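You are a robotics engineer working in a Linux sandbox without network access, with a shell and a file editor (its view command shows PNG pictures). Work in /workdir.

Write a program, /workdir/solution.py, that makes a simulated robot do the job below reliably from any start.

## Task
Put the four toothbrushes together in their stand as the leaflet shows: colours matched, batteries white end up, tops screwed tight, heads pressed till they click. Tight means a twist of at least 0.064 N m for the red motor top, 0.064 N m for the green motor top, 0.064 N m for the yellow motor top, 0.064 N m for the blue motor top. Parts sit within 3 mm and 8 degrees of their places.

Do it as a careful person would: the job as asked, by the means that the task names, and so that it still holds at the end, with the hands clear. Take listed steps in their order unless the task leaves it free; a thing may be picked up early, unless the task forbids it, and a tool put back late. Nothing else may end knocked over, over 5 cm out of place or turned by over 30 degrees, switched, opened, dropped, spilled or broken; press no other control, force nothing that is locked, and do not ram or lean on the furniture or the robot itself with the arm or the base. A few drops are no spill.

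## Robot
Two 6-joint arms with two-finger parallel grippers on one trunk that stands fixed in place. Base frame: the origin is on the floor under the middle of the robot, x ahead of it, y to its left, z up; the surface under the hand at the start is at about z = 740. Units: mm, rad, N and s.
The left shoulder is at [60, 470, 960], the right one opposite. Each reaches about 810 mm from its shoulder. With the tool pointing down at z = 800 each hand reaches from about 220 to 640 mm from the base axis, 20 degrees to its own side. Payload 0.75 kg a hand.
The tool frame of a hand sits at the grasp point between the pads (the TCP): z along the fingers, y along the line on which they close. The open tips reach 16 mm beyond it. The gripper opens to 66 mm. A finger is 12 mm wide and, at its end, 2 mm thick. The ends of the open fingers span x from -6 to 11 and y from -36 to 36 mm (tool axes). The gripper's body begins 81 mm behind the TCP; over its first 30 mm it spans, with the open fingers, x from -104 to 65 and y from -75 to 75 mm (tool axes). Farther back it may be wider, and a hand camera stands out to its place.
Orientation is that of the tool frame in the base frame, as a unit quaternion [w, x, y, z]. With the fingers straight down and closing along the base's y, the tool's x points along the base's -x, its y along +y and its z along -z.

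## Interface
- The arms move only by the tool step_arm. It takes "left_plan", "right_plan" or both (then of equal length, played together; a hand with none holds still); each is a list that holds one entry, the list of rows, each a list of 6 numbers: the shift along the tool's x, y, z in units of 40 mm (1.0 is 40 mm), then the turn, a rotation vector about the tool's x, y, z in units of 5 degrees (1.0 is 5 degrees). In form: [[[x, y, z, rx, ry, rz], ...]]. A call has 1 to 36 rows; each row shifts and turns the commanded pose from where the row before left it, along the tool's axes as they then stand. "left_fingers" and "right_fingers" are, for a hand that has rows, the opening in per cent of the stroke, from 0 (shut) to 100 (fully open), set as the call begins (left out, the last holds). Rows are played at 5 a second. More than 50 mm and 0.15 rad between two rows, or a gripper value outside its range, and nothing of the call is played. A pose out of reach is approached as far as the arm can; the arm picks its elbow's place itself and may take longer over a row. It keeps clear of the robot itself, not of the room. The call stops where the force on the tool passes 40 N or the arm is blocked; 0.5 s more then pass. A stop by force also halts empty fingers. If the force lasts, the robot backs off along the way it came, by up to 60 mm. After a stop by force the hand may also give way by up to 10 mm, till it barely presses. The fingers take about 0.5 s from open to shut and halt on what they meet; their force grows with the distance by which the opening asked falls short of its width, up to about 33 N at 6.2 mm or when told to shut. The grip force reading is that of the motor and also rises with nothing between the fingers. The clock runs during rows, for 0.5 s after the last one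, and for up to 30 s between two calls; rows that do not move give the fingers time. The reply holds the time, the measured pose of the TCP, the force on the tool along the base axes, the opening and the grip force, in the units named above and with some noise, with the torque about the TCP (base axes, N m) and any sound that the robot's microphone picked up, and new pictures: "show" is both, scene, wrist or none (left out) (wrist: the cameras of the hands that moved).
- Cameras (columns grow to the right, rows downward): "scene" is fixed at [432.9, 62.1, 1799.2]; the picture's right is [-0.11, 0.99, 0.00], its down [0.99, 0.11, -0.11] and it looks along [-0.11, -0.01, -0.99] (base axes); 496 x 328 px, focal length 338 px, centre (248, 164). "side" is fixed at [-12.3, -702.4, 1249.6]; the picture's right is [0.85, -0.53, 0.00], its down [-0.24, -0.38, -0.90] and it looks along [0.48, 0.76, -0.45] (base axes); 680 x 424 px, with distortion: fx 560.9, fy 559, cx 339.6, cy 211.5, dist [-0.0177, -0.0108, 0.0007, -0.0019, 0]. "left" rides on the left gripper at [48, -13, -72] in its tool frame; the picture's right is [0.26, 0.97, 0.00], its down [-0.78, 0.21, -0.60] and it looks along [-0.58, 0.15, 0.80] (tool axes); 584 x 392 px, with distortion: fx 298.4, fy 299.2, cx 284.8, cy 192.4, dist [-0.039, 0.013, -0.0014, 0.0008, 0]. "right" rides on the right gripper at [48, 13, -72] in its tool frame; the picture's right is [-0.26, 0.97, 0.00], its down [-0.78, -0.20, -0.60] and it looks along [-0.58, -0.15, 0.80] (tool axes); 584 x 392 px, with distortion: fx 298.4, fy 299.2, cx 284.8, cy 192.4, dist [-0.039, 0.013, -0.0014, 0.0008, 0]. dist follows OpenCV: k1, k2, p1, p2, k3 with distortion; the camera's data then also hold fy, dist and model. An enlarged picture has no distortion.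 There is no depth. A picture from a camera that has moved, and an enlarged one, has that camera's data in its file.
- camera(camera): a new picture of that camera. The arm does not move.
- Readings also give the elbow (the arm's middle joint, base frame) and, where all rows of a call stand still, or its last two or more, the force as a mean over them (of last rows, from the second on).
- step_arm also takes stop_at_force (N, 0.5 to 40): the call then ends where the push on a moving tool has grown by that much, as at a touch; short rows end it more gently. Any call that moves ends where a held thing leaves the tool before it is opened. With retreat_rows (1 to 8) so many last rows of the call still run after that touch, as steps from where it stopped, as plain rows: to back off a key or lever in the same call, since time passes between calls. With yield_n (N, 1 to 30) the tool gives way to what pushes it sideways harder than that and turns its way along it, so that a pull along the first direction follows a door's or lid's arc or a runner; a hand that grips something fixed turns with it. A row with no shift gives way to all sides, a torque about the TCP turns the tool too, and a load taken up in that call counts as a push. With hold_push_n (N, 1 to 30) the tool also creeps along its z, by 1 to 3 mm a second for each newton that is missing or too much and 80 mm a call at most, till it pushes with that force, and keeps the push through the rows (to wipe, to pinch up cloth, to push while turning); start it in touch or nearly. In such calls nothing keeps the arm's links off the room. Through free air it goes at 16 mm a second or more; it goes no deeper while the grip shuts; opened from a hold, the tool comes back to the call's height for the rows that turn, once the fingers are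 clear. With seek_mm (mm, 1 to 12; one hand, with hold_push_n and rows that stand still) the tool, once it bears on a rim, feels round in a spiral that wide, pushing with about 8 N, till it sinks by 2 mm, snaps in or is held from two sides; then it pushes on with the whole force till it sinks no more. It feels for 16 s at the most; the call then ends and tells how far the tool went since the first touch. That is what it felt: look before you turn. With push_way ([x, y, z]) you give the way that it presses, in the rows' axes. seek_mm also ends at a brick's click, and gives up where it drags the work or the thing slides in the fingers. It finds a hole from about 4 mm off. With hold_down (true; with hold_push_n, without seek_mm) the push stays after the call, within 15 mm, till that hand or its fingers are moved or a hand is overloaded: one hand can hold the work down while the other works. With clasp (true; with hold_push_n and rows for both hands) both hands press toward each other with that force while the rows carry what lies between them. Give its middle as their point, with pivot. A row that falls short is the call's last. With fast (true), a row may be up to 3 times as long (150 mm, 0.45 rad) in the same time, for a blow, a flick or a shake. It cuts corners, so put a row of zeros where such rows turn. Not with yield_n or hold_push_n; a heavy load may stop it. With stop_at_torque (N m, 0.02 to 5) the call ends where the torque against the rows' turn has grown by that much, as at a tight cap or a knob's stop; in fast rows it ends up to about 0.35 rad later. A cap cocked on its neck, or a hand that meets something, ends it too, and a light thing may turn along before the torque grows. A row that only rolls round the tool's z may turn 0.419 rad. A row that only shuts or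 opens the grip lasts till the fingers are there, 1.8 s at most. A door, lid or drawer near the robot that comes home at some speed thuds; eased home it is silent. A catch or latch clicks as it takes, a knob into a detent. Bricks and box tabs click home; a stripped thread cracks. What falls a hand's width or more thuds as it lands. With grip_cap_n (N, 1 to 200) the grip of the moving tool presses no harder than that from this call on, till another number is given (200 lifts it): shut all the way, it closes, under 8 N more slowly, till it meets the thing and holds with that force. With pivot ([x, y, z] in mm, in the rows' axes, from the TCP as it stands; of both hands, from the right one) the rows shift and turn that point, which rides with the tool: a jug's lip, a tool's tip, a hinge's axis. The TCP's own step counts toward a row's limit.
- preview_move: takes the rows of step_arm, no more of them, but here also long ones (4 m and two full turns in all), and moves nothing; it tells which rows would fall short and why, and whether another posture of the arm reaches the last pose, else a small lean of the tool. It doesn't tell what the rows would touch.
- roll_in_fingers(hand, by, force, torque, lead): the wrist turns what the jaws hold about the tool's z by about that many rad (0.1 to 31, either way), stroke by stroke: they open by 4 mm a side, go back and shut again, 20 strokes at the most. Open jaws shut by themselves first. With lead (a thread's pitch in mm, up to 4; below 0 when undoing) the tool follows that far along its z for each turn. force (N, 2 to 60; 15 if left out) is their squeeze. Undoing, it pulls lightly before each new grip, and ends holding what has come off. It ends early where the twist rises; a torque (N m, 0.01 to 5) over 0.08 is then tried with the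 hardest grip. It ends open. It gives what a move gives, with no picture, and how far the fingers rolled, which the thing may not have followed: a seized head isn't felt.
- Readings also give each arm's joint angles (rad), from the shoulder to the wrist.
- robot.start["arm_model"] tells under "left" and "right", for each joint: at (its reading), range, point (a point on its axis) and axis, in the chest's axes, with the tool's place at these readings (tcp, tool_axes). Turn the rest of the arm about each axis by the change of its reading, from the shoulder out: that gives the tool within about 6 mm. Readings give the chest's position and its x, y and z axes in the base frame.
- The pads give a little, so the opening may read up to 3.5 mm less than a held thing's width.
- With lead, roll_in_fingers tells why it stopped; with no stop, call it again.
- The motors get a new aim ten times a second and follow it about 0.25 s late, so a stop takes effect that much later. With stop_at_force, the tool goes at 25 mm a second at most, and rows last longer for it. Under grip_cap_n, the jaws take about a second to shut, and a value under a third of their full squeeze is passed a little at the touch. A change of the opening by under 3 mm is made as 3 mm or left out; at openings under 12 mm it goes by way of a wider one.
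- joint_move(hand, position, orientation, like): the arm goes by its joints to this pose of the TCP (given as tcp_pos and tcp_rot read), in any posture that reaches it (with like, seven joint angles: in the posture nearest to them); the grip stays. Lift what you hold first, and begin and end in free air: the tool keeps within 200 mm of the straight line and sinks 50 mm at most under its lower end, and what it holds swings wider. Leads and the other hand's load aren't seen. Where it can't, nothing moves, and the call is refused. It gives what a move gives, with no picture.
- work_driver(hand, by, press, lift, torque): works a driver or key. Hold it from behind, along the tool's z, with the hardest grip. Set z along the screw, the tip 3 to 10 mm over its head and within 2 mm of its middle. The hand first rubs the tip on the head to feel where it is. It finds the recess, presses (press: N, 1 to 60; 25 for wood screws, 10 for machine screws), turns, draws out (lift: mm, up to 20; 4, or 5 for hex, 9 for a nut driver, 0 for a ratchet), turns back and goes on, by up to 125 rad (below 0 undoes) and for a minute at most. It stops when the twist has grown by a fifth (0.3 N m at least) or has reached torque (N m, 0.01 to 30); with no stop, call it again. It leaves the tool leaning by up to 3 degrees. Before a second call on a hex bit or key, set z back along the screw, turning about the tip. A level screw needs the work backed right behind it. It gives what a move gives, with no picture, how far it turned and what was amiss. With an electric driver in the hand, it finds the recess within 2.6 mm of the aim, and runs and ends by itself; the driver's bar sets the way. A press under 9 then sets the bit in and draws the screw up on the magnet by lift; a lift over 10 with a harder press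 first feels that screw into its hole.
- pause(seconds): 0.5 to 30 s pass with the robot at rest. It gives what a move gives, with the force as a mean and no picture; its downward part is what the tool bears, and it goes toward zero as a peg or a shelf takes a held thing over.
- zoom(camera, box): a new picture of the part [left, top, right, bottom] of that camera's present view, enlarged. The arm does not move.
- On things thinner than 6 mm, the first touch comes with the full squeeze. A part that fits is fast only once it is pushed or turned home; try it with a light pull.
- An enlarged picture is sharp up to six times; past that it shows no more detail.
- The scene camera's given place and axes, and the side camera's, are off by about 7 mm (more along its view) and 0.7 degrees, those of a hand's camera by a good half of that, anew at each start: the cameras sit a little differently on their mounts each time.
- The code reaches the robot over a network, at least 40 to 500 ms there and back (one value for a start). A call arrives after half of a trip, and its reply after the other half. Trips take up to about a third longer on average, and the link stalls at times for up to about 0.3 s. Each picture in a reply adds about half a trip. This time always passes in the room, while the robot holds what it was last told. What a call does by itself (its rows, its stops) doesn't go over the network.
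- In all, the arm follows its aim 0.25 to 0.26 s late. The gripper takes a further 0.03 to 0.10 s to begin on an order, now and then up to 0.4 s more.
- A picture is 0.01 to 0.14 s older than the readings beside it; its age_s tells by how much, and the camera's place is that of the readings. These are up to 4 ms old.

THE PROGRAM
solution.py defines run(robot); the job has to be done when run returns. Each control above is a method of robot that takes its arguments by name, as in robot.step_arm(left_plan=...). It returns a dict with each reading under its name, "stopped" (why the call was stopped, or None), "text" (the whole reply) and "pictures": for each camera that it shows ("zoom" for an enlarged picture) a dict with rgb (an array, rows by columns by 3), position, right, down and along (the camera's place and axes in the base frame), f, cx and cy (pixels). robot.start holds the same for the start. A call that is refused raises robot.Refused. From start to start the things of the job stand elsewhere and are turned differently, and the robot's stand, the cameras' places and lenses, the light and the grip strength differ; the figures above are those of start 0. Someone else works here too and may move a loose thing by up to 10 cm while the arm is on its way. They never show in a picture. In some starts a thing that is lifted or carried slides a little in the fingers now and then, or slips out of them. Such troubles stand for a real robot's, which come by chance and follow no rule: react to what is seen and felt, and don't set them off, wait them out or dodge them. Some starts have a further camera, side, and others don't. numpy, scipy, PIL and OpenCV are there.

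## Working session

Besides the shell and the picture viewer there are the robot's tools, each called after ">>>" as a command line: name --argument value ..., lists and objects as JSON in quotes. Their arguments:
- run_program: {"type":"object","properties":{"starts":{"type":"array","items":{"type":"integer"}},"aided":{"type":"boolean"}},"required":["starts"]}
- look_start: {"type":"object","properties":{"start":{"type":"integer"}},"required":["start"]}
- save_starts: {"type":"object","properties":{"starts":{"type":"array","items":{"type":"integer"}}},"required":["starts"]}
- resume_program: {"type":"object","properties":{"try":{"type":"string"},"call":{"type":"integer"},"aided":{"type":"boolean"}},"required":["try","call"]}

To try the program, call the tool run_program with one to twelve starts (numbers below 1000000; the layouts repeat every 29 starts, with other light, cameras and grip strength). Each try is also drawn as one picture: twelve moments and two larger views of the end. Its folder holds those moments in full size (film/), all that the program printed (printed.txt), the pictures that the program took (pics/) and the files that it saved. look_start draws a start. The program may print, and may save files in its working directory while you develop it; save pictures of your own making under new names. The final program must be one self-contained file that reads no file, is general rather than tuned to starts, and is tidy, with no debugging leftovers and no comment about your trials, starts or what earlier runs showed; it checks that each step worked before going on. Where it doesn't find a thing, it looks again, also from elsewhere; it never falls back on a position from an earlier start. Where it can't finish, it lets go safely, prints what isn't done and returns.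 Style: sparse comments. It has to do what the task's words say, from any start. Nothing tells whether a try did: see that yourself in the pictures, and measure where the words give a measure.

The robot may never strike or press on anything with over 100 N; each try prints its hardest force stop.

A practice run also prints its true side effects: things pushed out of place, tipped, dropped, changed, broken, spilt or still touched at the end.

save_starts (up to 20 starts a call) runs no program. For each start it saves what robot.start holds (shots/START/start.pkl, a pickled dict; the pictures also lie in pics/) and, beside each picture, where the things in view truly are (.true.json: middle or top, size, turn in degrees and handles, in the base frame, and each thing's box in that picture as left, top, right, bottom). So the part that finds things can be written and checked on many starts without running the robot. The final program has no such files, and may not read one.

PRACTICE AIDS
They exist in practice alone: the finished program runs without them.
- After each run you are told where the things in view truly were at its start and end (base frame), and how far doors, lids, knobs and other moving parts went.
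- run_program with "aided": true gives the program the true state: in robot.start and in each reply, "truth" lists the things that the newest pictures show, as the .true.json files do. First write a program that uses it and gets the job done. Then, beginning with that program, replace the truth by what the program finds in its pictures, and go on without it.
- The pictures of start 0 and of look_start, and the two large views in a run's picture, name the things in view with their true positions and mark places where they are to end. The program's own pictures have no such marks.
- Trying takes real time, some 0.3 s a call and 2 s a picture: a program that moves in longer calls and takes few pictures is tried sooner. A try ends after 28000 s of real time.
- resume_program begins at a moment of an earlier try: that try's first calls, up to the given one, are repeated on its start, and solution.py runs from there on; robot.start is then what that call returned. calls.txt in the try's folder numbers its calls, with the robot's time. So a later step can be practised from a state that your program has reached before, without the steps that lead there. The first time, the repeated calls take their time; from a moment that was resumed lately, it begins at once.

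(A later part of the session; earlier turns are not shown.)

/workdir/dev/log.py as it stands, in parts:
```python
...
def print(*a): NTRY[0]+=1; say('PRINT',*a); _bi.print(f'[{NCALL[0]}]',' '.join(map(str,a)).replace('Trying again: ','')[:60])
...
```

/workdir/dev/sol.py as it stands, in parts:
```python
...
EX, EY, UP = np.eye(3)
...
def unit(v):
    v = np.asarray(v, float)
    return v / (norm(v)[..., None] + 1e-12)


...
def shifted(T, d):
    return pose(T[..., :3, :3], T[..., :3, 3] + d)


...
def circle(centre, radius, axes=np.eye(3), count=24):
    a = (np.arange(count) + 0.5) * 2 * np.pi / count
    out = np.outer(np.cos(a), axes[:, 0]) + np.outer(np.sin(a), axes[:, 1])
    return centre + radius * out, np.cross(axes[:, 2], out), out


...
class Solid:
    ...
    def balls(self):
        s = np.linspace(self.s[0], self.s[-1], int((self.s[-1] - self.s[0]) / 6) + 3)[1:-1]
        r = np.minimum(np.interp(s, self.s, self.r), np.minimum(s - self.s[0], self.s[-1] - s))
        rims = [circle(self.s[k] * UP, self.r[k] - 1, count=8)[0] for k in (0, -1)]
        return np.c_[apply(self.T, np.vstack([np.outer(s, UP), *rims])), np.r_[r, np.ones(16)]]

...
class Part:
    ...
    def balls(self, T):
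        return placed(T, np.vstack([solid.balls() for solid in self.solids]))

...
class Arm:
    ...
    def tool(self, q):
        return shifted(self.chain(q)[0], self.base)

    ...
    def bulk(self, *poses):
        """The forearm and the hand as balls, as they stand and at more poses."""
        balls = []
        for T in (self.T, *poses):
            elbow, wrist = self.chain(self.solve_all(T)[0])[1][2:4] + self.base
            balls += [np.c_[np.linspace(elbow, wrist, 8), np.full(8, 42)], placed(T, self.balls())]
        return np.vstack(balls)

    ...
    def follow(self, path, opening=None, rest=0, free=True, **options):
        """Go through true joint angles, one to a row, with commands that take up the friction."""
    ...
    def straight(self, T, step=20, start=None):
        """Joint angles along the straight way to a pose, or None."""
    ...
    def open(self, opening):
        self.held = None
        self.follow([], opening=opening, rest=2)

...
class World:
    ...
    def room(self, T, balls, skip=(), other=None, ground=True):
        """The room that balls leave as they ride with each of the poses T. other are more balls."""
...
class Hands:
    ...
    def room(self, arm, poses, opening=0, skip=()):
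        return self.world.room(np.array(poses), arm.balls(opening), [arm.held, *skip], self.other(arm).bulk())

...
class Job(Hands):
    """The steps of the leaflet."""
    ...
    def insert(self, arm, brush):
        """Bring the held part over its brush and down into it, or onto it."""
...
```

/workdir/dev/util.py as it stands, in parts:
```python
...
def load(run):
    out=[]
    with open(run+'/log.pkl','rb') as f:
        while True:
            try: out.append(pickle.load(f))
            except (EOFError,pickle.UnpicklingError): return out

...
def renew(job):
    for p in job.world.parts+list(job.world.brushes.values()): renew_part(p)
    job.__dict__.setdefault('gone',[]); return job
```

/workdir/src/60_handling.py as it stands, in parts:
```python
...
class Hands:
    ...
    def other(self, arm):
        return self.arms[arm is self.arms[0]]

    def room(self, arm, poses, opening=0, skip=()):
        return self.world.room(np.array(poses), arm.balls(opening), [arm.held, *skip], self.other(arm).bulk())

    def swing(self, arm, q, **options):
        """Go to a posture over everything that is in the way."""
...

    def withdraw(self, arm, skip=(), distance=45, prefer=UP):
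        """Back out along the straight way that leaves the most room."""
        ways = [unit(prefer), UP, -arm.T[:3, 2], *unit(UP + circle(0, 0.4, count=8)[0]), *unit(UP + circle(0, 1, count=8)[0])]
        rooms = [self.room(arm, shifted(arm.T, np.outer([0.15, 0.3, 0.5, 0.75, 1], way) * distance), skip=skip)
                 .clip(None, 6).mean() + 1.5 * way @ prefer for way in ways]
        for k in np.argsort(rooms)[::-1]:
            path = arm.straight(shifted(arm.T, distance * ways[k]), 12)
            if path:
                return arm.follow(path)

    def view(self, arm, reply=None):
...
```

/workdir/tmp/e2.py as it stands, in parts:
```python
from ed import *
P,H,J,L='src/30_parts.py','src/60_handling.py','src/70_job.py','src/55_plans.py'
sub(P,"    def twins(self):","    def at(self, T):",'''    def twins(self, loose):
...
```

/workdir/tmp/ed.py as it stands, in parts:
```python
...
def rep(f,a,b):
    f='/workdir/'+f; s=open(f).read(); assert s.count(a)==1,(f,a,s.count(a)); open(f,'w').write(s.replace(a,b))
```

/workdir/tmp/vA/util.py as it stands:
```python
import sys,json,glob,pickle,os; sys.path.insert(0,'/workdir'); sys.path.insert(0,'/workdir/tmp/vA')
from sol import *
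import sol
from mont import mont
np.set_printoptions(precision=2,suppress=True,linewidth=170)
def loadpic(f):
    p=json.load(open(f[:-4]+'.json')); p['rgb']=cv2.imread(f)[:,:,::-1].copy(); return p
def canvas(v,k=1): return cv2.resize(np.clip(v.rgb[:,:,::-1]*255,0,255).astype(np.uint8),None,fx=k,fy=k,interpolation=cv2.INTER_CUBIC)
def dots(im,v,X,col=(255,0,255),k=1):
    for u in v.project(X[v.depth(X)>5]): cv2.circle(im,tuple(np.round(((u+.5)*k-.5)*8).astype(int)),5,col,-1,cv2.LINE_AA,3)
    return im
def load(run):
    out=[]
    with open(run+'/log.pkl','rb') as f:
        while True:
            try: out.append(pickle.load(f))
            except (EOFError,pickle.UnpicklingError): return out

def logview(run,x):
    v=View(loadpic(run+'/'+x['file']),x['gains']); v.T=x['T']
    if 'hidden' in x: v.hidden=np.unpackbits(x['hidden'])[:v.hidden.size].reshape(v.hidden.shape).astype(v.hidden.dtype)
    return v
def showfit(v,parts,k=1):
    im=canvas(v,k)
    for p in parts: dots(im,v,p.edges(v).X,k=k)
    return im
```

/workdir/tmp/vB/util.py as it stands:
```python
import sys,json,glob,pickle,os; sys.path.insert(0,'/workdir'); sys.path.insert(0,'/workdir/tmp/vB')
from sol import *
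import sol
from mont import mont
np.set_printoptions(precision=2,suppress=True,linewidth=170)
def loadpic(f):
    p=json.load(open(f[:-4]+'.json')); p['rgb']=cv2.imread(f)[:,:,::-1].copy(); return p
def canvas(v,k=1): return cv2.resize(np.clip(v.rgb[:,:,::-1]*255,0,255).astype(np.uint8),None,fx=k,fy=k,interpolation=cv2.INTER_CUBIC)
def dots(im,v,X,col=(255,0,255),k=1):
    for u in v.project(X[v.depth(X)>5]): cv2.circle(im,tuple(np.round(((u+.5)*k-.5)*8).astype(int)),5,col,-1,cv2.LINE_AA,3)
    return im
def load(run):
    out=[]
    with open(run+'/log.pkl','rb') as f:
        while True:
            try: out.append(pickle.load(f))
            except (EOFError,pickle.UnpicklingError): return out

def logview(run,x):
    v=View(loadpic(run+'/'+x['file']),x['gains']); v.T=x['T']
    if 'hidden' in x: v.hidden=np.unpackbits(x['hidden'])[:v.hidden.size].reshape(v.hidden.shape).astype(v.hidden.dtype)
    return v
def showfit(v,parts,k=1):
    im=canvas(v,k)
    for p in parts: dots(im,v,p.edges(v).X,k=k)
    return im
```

```bash
cd /workdir/dev && export OMP_NUM_THREADS=1 OPENBLAS_NUM_THREADS=1 && cat > ../tmp/endroom.py <<'E'
import sys; sys.path.insert(0,'/workdir/dev')
from util import *
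import re
for run in sorted(glob.glob('/workdir/runs/041_start*')):
    L={x['n']:x['r'] for x in load(run) if x['kind']=='call' and 'left_tcp_pos' in x['r']}
    tags={int(m[1]):m[2] for m in re.finditer(r'\[(\d+) \d+s\] === (?:MOUNT )?(\w+)',open(run+'/log.txt').read())}
    out=[];prev=None
    for s in sorted(tags):
        job=Job.__new__(Job); job.__dict__.update(pickle.load(open(f'{run}/state_{s}.pkl','rb'))); renew(job)
        job.link.readings=L[max(n for n in L if n<=s)]
        r=min(job.room(a,[a.T])[0] for a in job.arms)
        if prev: out.append(f'{prev[:2]}{r:.0f}')
        prev=tags[s]
    print(run[-3:],*out)
E
python3 ../tmp/endroom.py
```

```text
152 ha20 ha19 ha18 ha21 ba25 ba25 ba25 ba24 to13 ru16 ti25 to18 ru18 ti21 to16 ru16 ti24 to15 ru21 ti13 ri25 ri25 ri25 ri25 he3 he3 he4
153 ha19 ha22 ha17 ha18 ba25 ba25 ba25 ba25 to14 ru8 ti25 to17 ru16 ti25 to15 ru18 ti15 to16 ru25 ti15 ri25 ri25 ri25 ri25 he4 he-0 he6
154 ha25 ha24 ha24 ha25 ba25 ba24 ba25 ba25 to18 ru15 ti25 to15 ru15 ti25 to18 ru14 ti5 to25 ru14 ti11 ri25 ri23 ri22 ri25 he0 he3 he2
155 ha19 ha25 ha20 ha16 ba25 ba25 ba25 ba25 to16 ru14 ti20 to16 ru9 ti18 to15 ru11 ti15 to17 ru7 ti14 ri25 ri25 ri25 ri25 he6 he5 he3
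156 ha25 ha25 ha24 ha21 ba21 ba25 ba25 ba25 to25 ru17 ti25 to15 ru15 ti25 to16 ru14 ti18 to17 ru17 ti10 ri25 ri25 ri25 ri25 ri22 he3 he6 he3
157 ha20 ha23 ha22 ha18 ha25 ba25 ba25 ba25 ba20 to16 ru16 ti16 to14 ru15 ti17 to16 ru11 ti20 to14 ru24 ti8 ri22 ri25 ri25 ri25 ri25 ri25 he2 he4 he2
158 ha17 ha24 ha21 ha17 ba19 ba25 ba25 ba13 to14 ru15 ti16 to17 ru17 ti25 to15 ru15 ti22 to15 ru15 ti19 ri22 ri25 ri23 ri25 he5 he2 he1
159 ha18 ha24 ha24 ha19 ba22 ba25 ba7 ba25 to15 ru14 ti21 to16 ru13 ti21 to14 ru14 ti23 to19 ru8 ti18 ri25 ri25 ri25 ri19 he1 he3 he0
160 ha23 ha23 ha20 ha22 ba25 ba23 ba25 ba21 to16 ru16 ti18 to7 ru15 ti25 to19 ru15 ti20 to16 ru25 ti14 ri25 ri25 ri25 ri23 he4 he5 he3
161 ha21 ha19 ha12 ha25 ba25 ba25 ba25 ba25 to16 ru15 ti25 to20 ru16 ti25 to11 ru14 ti15 to18 ru25 ti14 ri25 ri25 ri25 ri25 ri25 he3 he4 he2
162 ha23 ha23 ha18 ha24 ba25 ba25 ba25 ba25 to16 ru6 ti25 to14 ru16 ti15 to15 ru11 ti12 to15 ru12 ti13 ri25 ri25 ri25 ri25 he3 he2 he3
163 ha18 ha21 ha10 ha25 ba21 ba25 ba25 ba25 to25 ru15 ti25 to9 ru16 ti25 to25 to16 ru15 ti14 ti9 to22 ru15 ti13 ri25 ri25 ri25 ri25 he2 he3 he2
```

```bash
cd /workdir && grep -n "withdraw(" src/*.py && python3 - <<'E'
import sys; sys.path.insert(0,'tmp')
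from ed import *
rep('src/60_handling.py','''    def withdraw(self, arm, skip=(), distance=45, prefer=UP):
        """Back out along the straight way that leaves the most room."""
        ways = [unit(prefer), UP, -arm.T[:3, 2], *unit(UP + circle(0, 0.4, count=8)[0]), *unit(UP + circle(0, 1, count=8)[0])]
        rooms = [self.room(arm, shifted(arm.T, np.outer([0.15, 0.3, 0.5, 0.75, 1], way) * distance), skip=skip)
                 .clip(None, 6).mean() + 1.5 * way @ prefer for way in ways]
        for k in np.argsort(rooms)[::-1]:
            path = arm.straight(shifted(arm.T, distance * ways[k]), 12)
            if path:
                return arm.follow(path)
''','''    def back_out(self, arm, distance, prefer, spreads, ample):
        """Go along the straight way that leaves the most room."""
        cones = [unit(UP + circle(0, spread, count=8)[0]) for spread in spreads]
        ways = np.vstack([unit(prefer), UP, -arm.T[:3, 2], *cones])
        rooms = [self.room(arm, shifted(arm.T, np.outer([0.15, 0.3, 0.5, 0.75, 1], way) * distance))
                 .clip(None, ample).mean() + 1.5 * way @ prefer for way in ways]
        for k in np.argsort(rooms)[::-1]:
            path = arm.straight(shifted(arm.T, distance * ways[k]), 12)
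            if path:
                return arm.follow(path)

    def withdraw(self, arm, distance=45, prefer=UP):
        """Back out till the hand is clear enough to swing."""
        self.back_out(arm, distance, prefer, (0.4, 1), 6)
        if self.room(arm, [arm.T])[0] < 9:
            self.back_out(arm, 25, UP / 3, (0.4, 1, 3), 15)
''')
rep('src/60_handling.py','''    def room(self, arm, poses, opening=0, skip=()):
        return self.world.room(np.array(poses), arm.balls(opening), [arm.held, *skip], self.other(arm).bulk())''','''    def room(self, arm, poses, opening=0):
        return self.world.room(np.array(poses), arm.balls(opening), [arm.held], self.other(arm).bulk())''')
E
grep -n "self.room(" src/*.py; python3 build.py; cd dev; export OMP_NUM_THREADS=1 OPENBLAS_NUM_THREADS=1; cat > ../tmp/endroom2.py <<'E'
import sys; sys.path.insert(0,'/workdir/dev')
from util import *
import re
for run in sorted(glob.glob('/workdir/runs/041_start*')):
    L={x['n']:x['r'] for x in load(run) if x['kind']=='call' and 'left_tcp_pos' in x['r']}
    tags={int(m[1]):m[2] for m in re.finditer(r'\[(\d+) \d+s\] === (?:MOUNT )?(\w+)',open(run+'/log.txt').read())}
    out=[];prev=None
    for s in sorted(tags):
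        job=Job.__new__(Job); job.__dict__.update(pickle.load(open(f'{run}/state_{s}.pkl','rb'))); renew(job)
        job.link.readings=L[max(n for n in L if n<=s)]
        for a in job.arms:
            r=job.room(a,[a.T])[0]
            if r<9 and prev:
                got=[]; a.follow=lambda p:got.append(p)
                job.back_out(a,25,UP/3,(0.4,1,3),15)
                P=[a.tool(q) for q in got[0]]; d=P[-1][:3,3]-a.T[:3,3]
                fine=shifted(a.T,np.outer(np.linspace(0,1,12),d))
                rr=job.room(a,fine)
                out.append(f'{prev[:2]}{a.side[0]}{r:.0f}>{rr.min():.0f}>{rr[-1]:.0f}{d.round().astype(int)}')
        prev=tags[s]
    print(run[-3:],*out)
E
python3 ../tmp/endroom2.py
```

```text
src/60_handling.py:67:    def withdraw(self, arm, skip=(), distance=45, prefer=UP):
src/60_handling.py:313:        self.withdraw(arm, prefer=-arm.T[:3, 2])
src/60_handling.py:339:                        self.withdraw(arm, prefer=UP if arm.held else -arm.T[:3, 2])
src/70_job.py:189:            self.withdraw(stroke.arm, distance=55, prefer=-stroke.arm.T[:3, 2])
src/70_job.py:210:        self.withdraw(stroke.arm, distance=55, prefer=-stroke.arm.T[:3, 2])
src/70_job.py:213:        self.withdraw(holder, distance=55, prefer=-holder.T[:3, 2])
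src/70_job.py:257:            self.withdraw(arm, prefer=UP * (20 if abs(part.axis[2]) > 0.95 or brush.bears(part) else 1))
src/70_job.py:272:        self.withdraw(arm, distance=55)
src/55_plans.py:102:            room[good] = np.minimum(room[good], self.room(moved, balls, skip, other) - margin)
src/60_handling.py:44:            room = self.room(arm, poses, options.get('opening', 0))
src/60_handling.py:71:        rooms = [self.room(arm, shifted(arm.T, np.outer([0.15, 0.3, 0.5, 0.75, 1], way) * distance))
src/60_handling.py:81:        if self.room(arm, [arm.T])[0] < 9:
src/60_handling.py:345:                    if self.room(arm, [arm.T])[0] < 12:
152 her3>3>18[-9  4 23] hel3>3>23[22  9  8] hel4>4>20[ 9 -4 23]
153 rur8>8>16[ 0  0 25] her4>4>24[-4  9 23] hel-0>-0>18[-4 -9 23] hel6>6>25[-4 -9 23]
154 tir5>5>17[22  9  8] her0>0>19[-9  4 23] hel3>3>14[-9  4 23] hel2>2>21[-4 -9 23]
155 rul9>9>25[  7 -16  18] rur7>7>17[ 9 22  8] her6>6>25[ 0  0 25] hel5>5>23[ 0  0 25] hel3>3>16[ 9 -4 23]
156 her3>3>22[-4  9 23] hel6>6>25[ 0  0 25] hel3>3>21[-4 -9 23]
157 til8>8>25[ 0  0 25] her2>2>19[-4  9 23] hel4>4>22[-4 -9 23] hel2>2>18[-4 -9 23]
158 her5>5>21[-9  4 23] hel2>2>14[ 4 -9 23] hel1>1>17[-9 -4 23]
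159 bal7>7>25[22 -9  8] rur8>8>19[ 6  1 22] her1>1>20[-4  9 23] hel3>3>15[ 0  0 25] hel0>0>16[-4 -9 23]
160 tol7>7>15[ 0  0 25] her4>4>19[-9  4 23] hel5>5>23[-9 -4 23] hel3>3>18[-9 -4 23]
161 her3>3>20[-4  9 23] hel4>4>24[-9 -4 23] hel2>2>21[-4 -9 23]
162 rur6>6>18[16 -7 18] her3>3>22[-4  9 23] hel2>2>24[-4 -9 23] hel3>3>20[-4 -9 23]
163 tol9>9>19[-9 22  8] tor9>9>25[-4 -9 23] her2>2>22[-4  9 23] hel3>3>21[-9 -4 23] hel2>2>21[-9 -4 23]
```

```bash
cd /workdir && rm -f tmp/resume.txt tmp/heads.txt; ./lv 041_start161 786 812 "view\|settle\|align" | cut -c1-220; echo; ./lv 041_start157 130 152 "view\|align" | cut -c1-220
```

```text
[787 1764s]    bear 2.50  moved [  1.6  -1.2 -21.3] foot [  1.9  -1.3 127. ] F [3.3, -2.6, 9.5] Tq [0.14, 0.12, 0.04]
[790 1768s]   glimpse red ring True [ 0.4 -0.2 -0.7] [ 0.4 -0.1  5.7] [0.65, 0.2, 0.09, 0.03] 
[790 1768s]  inspect red brush True
[790 1768s] plan green ring left cost 4.60 take 20 give 20 open 26.80 tip s 5.45 
[790 1768s] === MOUNT ring green brush
[790 1768s]  plan green ring left cost 4.60 take 20 give 20 open 26.80 tip s 5.45 
[794 1785s]   chamfer -0.001 slant 43 
[794 1785s]  measure green ring True moved [ 0.2 -1.5  0.2] tilt 1 nudge [0.  0.  0.3] [0.89, 0.91, 0.89, 0.53, 0.89, 0.89, 0.89, 0.93] 
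[794 1785s]  plan green ring left cost 4.05 take 20 give 20 open 26.80 tip s 5.45 
[798 1793s]  closed 15.80 23.70
[799 1794s]  insert
[800 1799s]   > ['heard: thud', 'stopped in row 17 (left hand): the held thing left the tool; the commanded pose is now the measured one']
[800 1799s]   !! insert stopped in row 17 (left hand): the held thing left the tool; the commanded pose is now the measured one
[800 1799s]  !! mount stopped in row 17 (left hand): the held thing left the tool; the commanded pose is now the measured one
[800 1799s] PRINT Trying again: stopped in row 17 (left hand): the held thing left the tool; the commanded pose is now the measured one.
[800 1799s] let_go
[801 1800s] === MOUNT ring green brush
[801 1800s]  survey

[130 324s]    held True foot [ 0.5 -1.   0.4] turn [-0.6  0.2  0. ] [0.74] [0.82, 0.64] 
[133 328s]    settle [ 0.2 -0.3 -1.1] n 3 bend 0.88
[136 336s]    bear 2.50  moved [-2.1  6.   1. ] foot [ 0.8  2.4 28.9] F [-6.4, -5.6, 4.3] Tq [0.18, -0.13, -0.04]
[137 353s]     > ['the right tool went since the first touch: [1.0, -8.9, -6.2]']
[137 353s]    bear 4 3 moved [ 1.  -8.7 -6.2] foot [-0.5 -7.7 22.6] F [9.5, 9.2, 7.5] Tq [-0.01, 0.2, 0.05]
[138 355s]    draw way [-0.7  0.7  0. ] lean 7.00
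[142 358s]    held True foot [-2.7  9.8 31.4] turn [18.7 -5.   1.7] [0.28, 0.2, 0.2, 0.48, 0.15, 0.24, 0.3, 0.15, 0.18] [0.14, 0.21] 
[142 358s]     !! settle the straight way is out of reach
[142 358s]    !! offer the straight way is out of reach
[142 358s]   !! insert the straight way is out of reach
[142 358s]  !! mount the straight way is out of reach
[142 358s] PRINT Trying again: the straight way is out of reach.
[142 358s] let_go
[142 358s]  put_away
[142 358s]   set_down
[144 368s]    held False foot [0. 0. 0.] turn [0. 0. 0.] [0.33, 0.18, 0.21, 0.14, 0.22, 0.19, 0.11, 0.23, 0.14] [0.14] 
[145 368s]    held False foot [0. 0. 0.] turn [0. 0. 0.] [0.26, 0.21, 0.22, 0.15, 0.16, 0.14, 0.21, 0.17, 0.12] [0.12] 
[148 374s]    bear 1.50  moved [-4.8 -4.9 -0.7] foot [  30.7 -171.    16.9] F [-3.9, -0.2, 3.4] Tq [0.17, -0.24, 0.01]
[150 377s] === MOUNT handle yellow brush
[150 377s]  plan yellow handle right cost 2.67 take 10 give 10 open 35.80 tip s 48.15 
[152 380s]  measure yellow handle True moved [-4.3 -0.2  0.2] tilt 1 nudge [0.  0.  1.3] [0.33, 0.25, 0.32, 0.27, 0.33, 0.34, 0.9, 0.24] 
[152 380s]  plan yellow handle right cost 2.45 take 10 give 10 open 35.80 tip s 48.15 
```

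```bash
cd /workdir && cat build.py; cat src/10_geometry.py src/20_vision.py
```

```text
import glob,sys
src=''.join(open(f).read() for f in sorted(glob.glob('/workdir/src/*.py')))
open('/workdir/dev/sol.py','w').write(src)
if len(sys.argv)>1:
    extra=''.join('\n'+open('/workdir/dev/'+a).read() for a in sys.argv[1:] if a!='final')
    open('/workdir/solution.py','w').write(src+extra)
"""Assemble four toothbrushes in their stand with two soft arms and their cameras.

The stand serves as the calibration target for arms and cameras. Parts are found by colour and
measured by fitting their outlines. Lengths are in mm; poses are 4x4 matrices in the base frame.
"""
import re
from collections import namedtuple
from copy import copy
from functools import partial
from itertools import product

import cv2
import numpy as np
from scipy.linalg import block_diag
from scipy.ndimage import distance_transform_edt, gaussian_filter1d
from scipy.spatial.transform import Rotation

cv2.setNumThreads(1)
EX, EY, UP = np.eye(3)
DEG = np.pi / 180


class Trouble(Exception):
    """A step did not work out."""


# ---------------------------------------------------------------- geometry

def rot(a, i, j):
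    R = np.zeros(np.shape(a) + (3, 3))
    R[..., 3 - i - j, 3 - i - j] = 1
    R[..., i, i] = R[..., j, j] = np.cos(a)
    R[..., j, i] = np.sin(a)
    R[..., i, j] = -R[..., j, i]
    return R


def rot_x(a):
    return rot(a, 1, 2)


def rot_y(a):
    return rot(a, 2, 0)


def rot_z(a):
    return rot(a, 0, 1)


def exp_rot(v):
    return cv2.Rodrigues(np.array(v, float))[0]


def log_rot(R):
    return Rotation.from_matrix(R).as_rotvec()


def norm(v):
    return np.linalg.norm(v, axis=-1)


def unit(v):
    v = np.asarray(v, float)
    return v / (norm(v)[..., None] + 1e-12)


def dot(a, b):
    return (a * b).sum(-1)


def pose(R=np.eye(3), p=(0, 0, 0)):
    T = np.zeros(np.broadcast_shapes(R.shape[:-2], np.shape(p)[:-1]) + (4, 4))
    T[..., :3, :3], T[..., :3, 3], T[..., 3, 3] = R, p, 1
    return T


inv = np.linalg.inv


def apply(T, X):
    """Points in the axes of one pose, or of each of many."""
    X = np.asarray(X)
    return X @ np.swapaxes(T[..., :3, :3], -1, -2) + (T[..., None, :3, 3] if X.ndim > 1 else T[..., :3, 3])


def placed(T, balls):
    return np.c_[apply(T, balls[:, :3]), balls[:, 3]]


def shifted(T, d):
    return pose(T[..., :3, :3], T[..., :3, 3] + d)


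def twisted(T, d, about):
    """T shifted by d[:3] and turned by d[3:] about a point, in base axes."""
    R = exp_rot(d[3:])
    return pose(R @ T[:3, :3], about + d[:3] + R @ (T[:3, 3] - about))


def twist(A, B, about):
    """The motion about a point that takes A to B; the inverse of twisted."""
    return np.r_[apply(B @ inv(A), about) - about, log_rot(B[:3, :3] @ A[:3, :3].T)]


def turn_onto(a, b):
    """The smallest rotation that takes direction a to direction b."""
    axis = np.cross(a, b)
    if norm(axis) < 1e-9:
        axis = np.cross(a, [0.6, 0.64, 0.48])
    return exp_rot(unit(axis) * np.arccos(np.clip(a @ b, -1, 1)))


def angle(a, b):
    return np.arccos(np.clip(unit(a) @ unit(b), -1, 1))


def certainty(sigmas, axes=np.eye(3)):
    """Information matrix of a pose with these spreads (mm, degrees) along and about the axes."""
    B = np.kron(np.eye(2), axes)
    return B @ np.diag(np.multiply(sigmas, [1, 1, 1, DEG, DEG, DEG]) ** -2.0) @ B.T


def ramp(x, lo, hi):
    return np.clip((x - lo) / (hi - lo), 0, 1)


# ---------------------------------------------------------------- pictures

# hue, half width of the hue band, least saturation
HUES = {'red': (1, 12, 0.5), 'green': (132, 28, 0.36), 'blue': (222, 17, 0.42),
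        'yellow': (51.5, 12.5, 0.45), 'purple': (270, 26, 0.3), 'cyan': (196, 22, 0.2),
        'towel': (45, 8, 0.53), 'shirt': (182, 28, 0.2)}
TINTS = {'red': (1, -0.8, -0.2), 'green': (-0.8, 1, -0.2), 'blue': (-0.7, -0.3, 1),
         'yellow': (0, 1, -1), 'purple': (0, -1, 1), 'cyan': (-1.5, 0.5, 1),
         'light': (0, 0.2, 0.8), 'dark': (-0.4, -0.4, -0.2), 'mat': (-1.3, 0, 0.9)}


def shade(rgb, name):
    """A measure that is higher on things of this colour than on their usual backgrounds."""
    if name == 'vivid':
        return 1 - rgb.min(-1) / (rgb.max(-1) + 0.03)
    return np.log(np.maximum(rgb, 0) + 0.04) @ np.float32(TINTS[name])


def contrast(inner, outer, name):
    """How well the colours on the two sides of an edge suit a thing of this colour. Pale things may be
    lighter or darker than what lies behind them."""
    if name not in ('white', 'cyan'):
        return ramp(shade(inner, name) - shade(outer, name), 0.04, 0.25)
    tone = np.log(np.maximum(inner, 0) + 0.04) - np.log(np.maximum(outer, 0) + 0.04)
    differs = np.maximum(ramp(np.ptp(tone, axis=-1), 0.04, 0.2), 0.7 * ramp(np.abs(tone.mean(-1)), 0.05, 0.25))
    chroma = np.ptp(inner, axis=-1) / (inner.max(-1) + 0.04)
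    suits = ramp(chroma, 0.25, 0.15) if name == 'white' else ramp(shade(inner, 'cyan'), 0.05, 0.25)
    return differs * suits * ramp(inner.max(-1), -0.05, 0.18)


class View:
    """An undistorted picture, the pose of its camera and maps of the colours in it."""

    def __init__(self, picture, gains):
        rgb = picture['rgb']
        self.f = picture['f']
        self.centre = np.array([picture['cx'], picture['cy']]) - 0.5
        self.size = np.array(rgb.shape[1::-1])
        if 'dist' in picture:
            ideal = np.array([[self.f, 0, self.centre[0]], [0, self.f, self.centre[1]], [0, 0, 1]])
            real = ideal.copy()
            real[1, 1] = picture['fy']
            grid = cv2.initUndistortRectifyMap(real, np.array(picture['dist'], float), None, ideal,
                                               rgb.shape[1::-1], cv2.CV_32FC1)
            rgb = cv2.remap(rgb, *grid, cv2.INTER_CUBIC, borderMode=cv2.BORDER_REPLICATE)
        self.rgb = cv2.GaussianBlur(rgb.astype(np.float32), (0, 0), 0.7) * np.float32(gains / 255)
        self.T = self.given = camera_pose(picture)
        self.gains, self.doubt = gains, 2.25 * np.eye(3)
        self.hidden = np.zeros(rgb.shape[:2], np.uint8)
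        self.maps, self.slip, self.share = {}, np.zeros(3), 0

    @property
    def eye(self):
        return self.T[:3, 3]

    def balance(self, grey):
        self.gains = self.gains * grey.mean() / grey
        self.rgb, self.maps = self.rgb * np.float32(grey.mean() / grey), {}

    def map(self, name):
        if name not in self.maps:
            hue, sat, val = cv2.split(cv2.cvtColor(self.rgb, cv2.COLOR_RGB2HSV))
            if name in ('light', 'white'):
                m = ramp(sat, 0.24, 0.14) * ramp(val, 0.18, 0.28)
            else:
                middle, width, least = HUES[name]
                off = np.abs((hue - middle + 180) % 360 - 180)
                m = (ramp(off, width + 2.5, width - 2.5) * ramp(sat, least - 0.07, least + 0.07)
                     * ramp(val, 0.11, 0.16))
            self.maps[name] = np.uint8(255 * m)
        return self.maps[name] / np.float32(255)

    def depth(self, X):
        return (X - self.eye) @ self.T[:3, 2]

    def project(self, X):
        v = (X - self.eye) @ self.T[:3, :3]
        return np.clip(v[..., :2] / np.maximum(v[..., 2:], 1) * self.f + self.centre, -9999, 9999)

    def cast(self, uv, z):
        """The points at height z that these pixels show."""
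        ray = np.insert((np.asarray(uv) - self.centre) / self.f, 2, 1, -1) @ self.T[:3, :3].T
        return self.eye + ray * (z - self.eye[2]) / np.minimum(ray[..., 2:], -1e-3)

    def frames(self, uv, margin):
        return ((uv > margin) & (uv < self.size - 1 - margin)).all(-1)

    def shows(self, uv, margin=3):
        return self.frames(uv, margin) & (self.at(self.hidden, uv) == 0)

    def at(self, image, uv):
        x, y = np.moveaxis(np.clip(uv + 0.5, 0, self.size - 1).astype(int), -1, 0)
        return image[y, x]

    def paint(self, mask, X, grow=0):
        """Fill the convex outline of the points X in a mask."""
        X = X[self.depth(X) > 4]
        if len(X) > 2:
            hull = cv2.convexHull(np.round(self.project(X) * 8).astype(np.int32))
            cv2.fillConvexPoly(mask, hull, 1, shift=3)
            if grow:
                cv2.polylines(mask, [hull], True, 1, int(2 * grow + 1), shift=3)


def camera_pose(picture):
    U, _, V = np.linalg.svd(np.array([picture['right'], picture['down'], picture['along']]).T)
    return pose(U @ V, picture['position'])


def sample(image, uv):
    return cv2.remap(image, uv.astype(np.float32), None, cv2.INTER_LINEAR,
                     borderMode=cv2.BORDER_REPLICATE)


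class Edges:
    """Points on a model's edges: place, direction of the edge, the way out, the map inside."""

    def __init__(self, pieces):
        pieces = [(X, t, out, np.full(len(X), name, 'U8')) for X, t, out, name in pieces]
        self.X, self.along, self.out, self.name = (
            np.concatenate([np.broadcast_to(p[k], p[0].shape) if k < 3 else p[k] for p in pieces])
            for k in range(4))

    def keep(self, chosen):
        self.X, self.along = self.X[chosen], self.along[chosen]
        self.out, self.name = self.out[chosen], self.name[chosen]
        return self

    def normals(self, eye):
        m = unit(np.cross(self.along, self.X - eye))
        return m * np.where(dot(m, self.out) < 0, -1, 1)[:, None]

    def search(self, view, reach, about):
        """Seek each edge within reach pixels. Gives the offsets of those that were found, their
        change with a twist of the model, and the number that should have been seen."""
        self.keep(view.shows(view.project(self.X), 4) & (view.depth(self.X) > 20))
        if not len(self.X):
            return np.zeros(0), np.zeros((0, 6)), 0
        uv, m = view.project(self.X), self.normals(view.eye)
        n = m @ view.T[:3, :2]
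        scale = view.f / view.depth(self.X) / norm(n)
        n = unit(n)
        deep = int(np.clip(1.5 * scale.mean(), 3, 10))
        t = np.arange(-int(reach) - deep, int(reach) + 4.0)
        lines = uv[:, None] + t[:, None] * n[:, None]
        beside = n[:, None, ::-1] * [1.5, -1.5]
        C = sum(sample(view.rgb, lines + k * beside) for k in (-1, 0, 1)) / 3
        inner = np.mean([C[:, deep - k:-3 - k] for k in range(2, deep + 1)], 0)
        outer = (C[:, deep + 2:-1] + C[:, deep + 3:]) / 2
        step = np.sqrt(norm(C[:, deep + 1:-2] - C[:, deep - 1:-4]))
        for name in set(self.name):
            step[self.name == name] *= contrast(inner[self.name == name], outer[self.name == name], name)
        t = t[deep:-3]
        offset = t[np.argmax(step * np.exp(-0.3 * (t / reach) ** 2), 1)]
        for _ in range(2):
            across = offset[:, None] + np.arange(-2.5, 2.6, 0.5)
            C = sample(view.rgb, uv[:, None] + across[..., None] * n[:, None])
            inner, outer = C[:, :1], C[:, -1:]
            share = dot(C - outer, inner - outer) / (dot(inner - outer, inner - outer) + 1e-9)
            offset = offset + np.clip(np.clip(share, 0, 1).sum(1) / 2 - 2.75, -1, 1)
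        found = (step.max(1) > 0.15) & view.shows(uv + offset[:, None] * n, 4)
        J = np.c_[m, np.cross(self.X - about, m)] * scale[:, None]
        return offset[found], J[found], len(uv)


def circle(centre, radius, axes=np.eye(3), count=24):
    a = (np.arange(count) + 0.5) * 2 * np.pi / count
    out = np.outer(np.cos(a), axes[:, 0]) + np.outer(np.sin(a), axes[:, 1])
    return centre + radius * out, np.cross(axes[:, 2], out), out


def rectangle(T, x0, x1, y0, y1, z, spacing):
    sides = []
    corners = np.array([[x0, y0, z], [x1, y0, z], [x1, y1, z], [x0, y1, z]], float)
    for a, b in zip(corners, np.roll(corners, -1, 0)):
        t = np.linspace(0, 1, int(norm(b - a) / spacing) + 3)[1:-1, None]
        along = unit(b - a)
        sides.append((apply(T, a + t * (b - a)), T[:3, :3] @ along, T[:3, :3] @ np.cross(along, UP)))
    return sides


def robust(offset, spread):
    return (1 + (offset / spread) ** 2) ** -2.0
```

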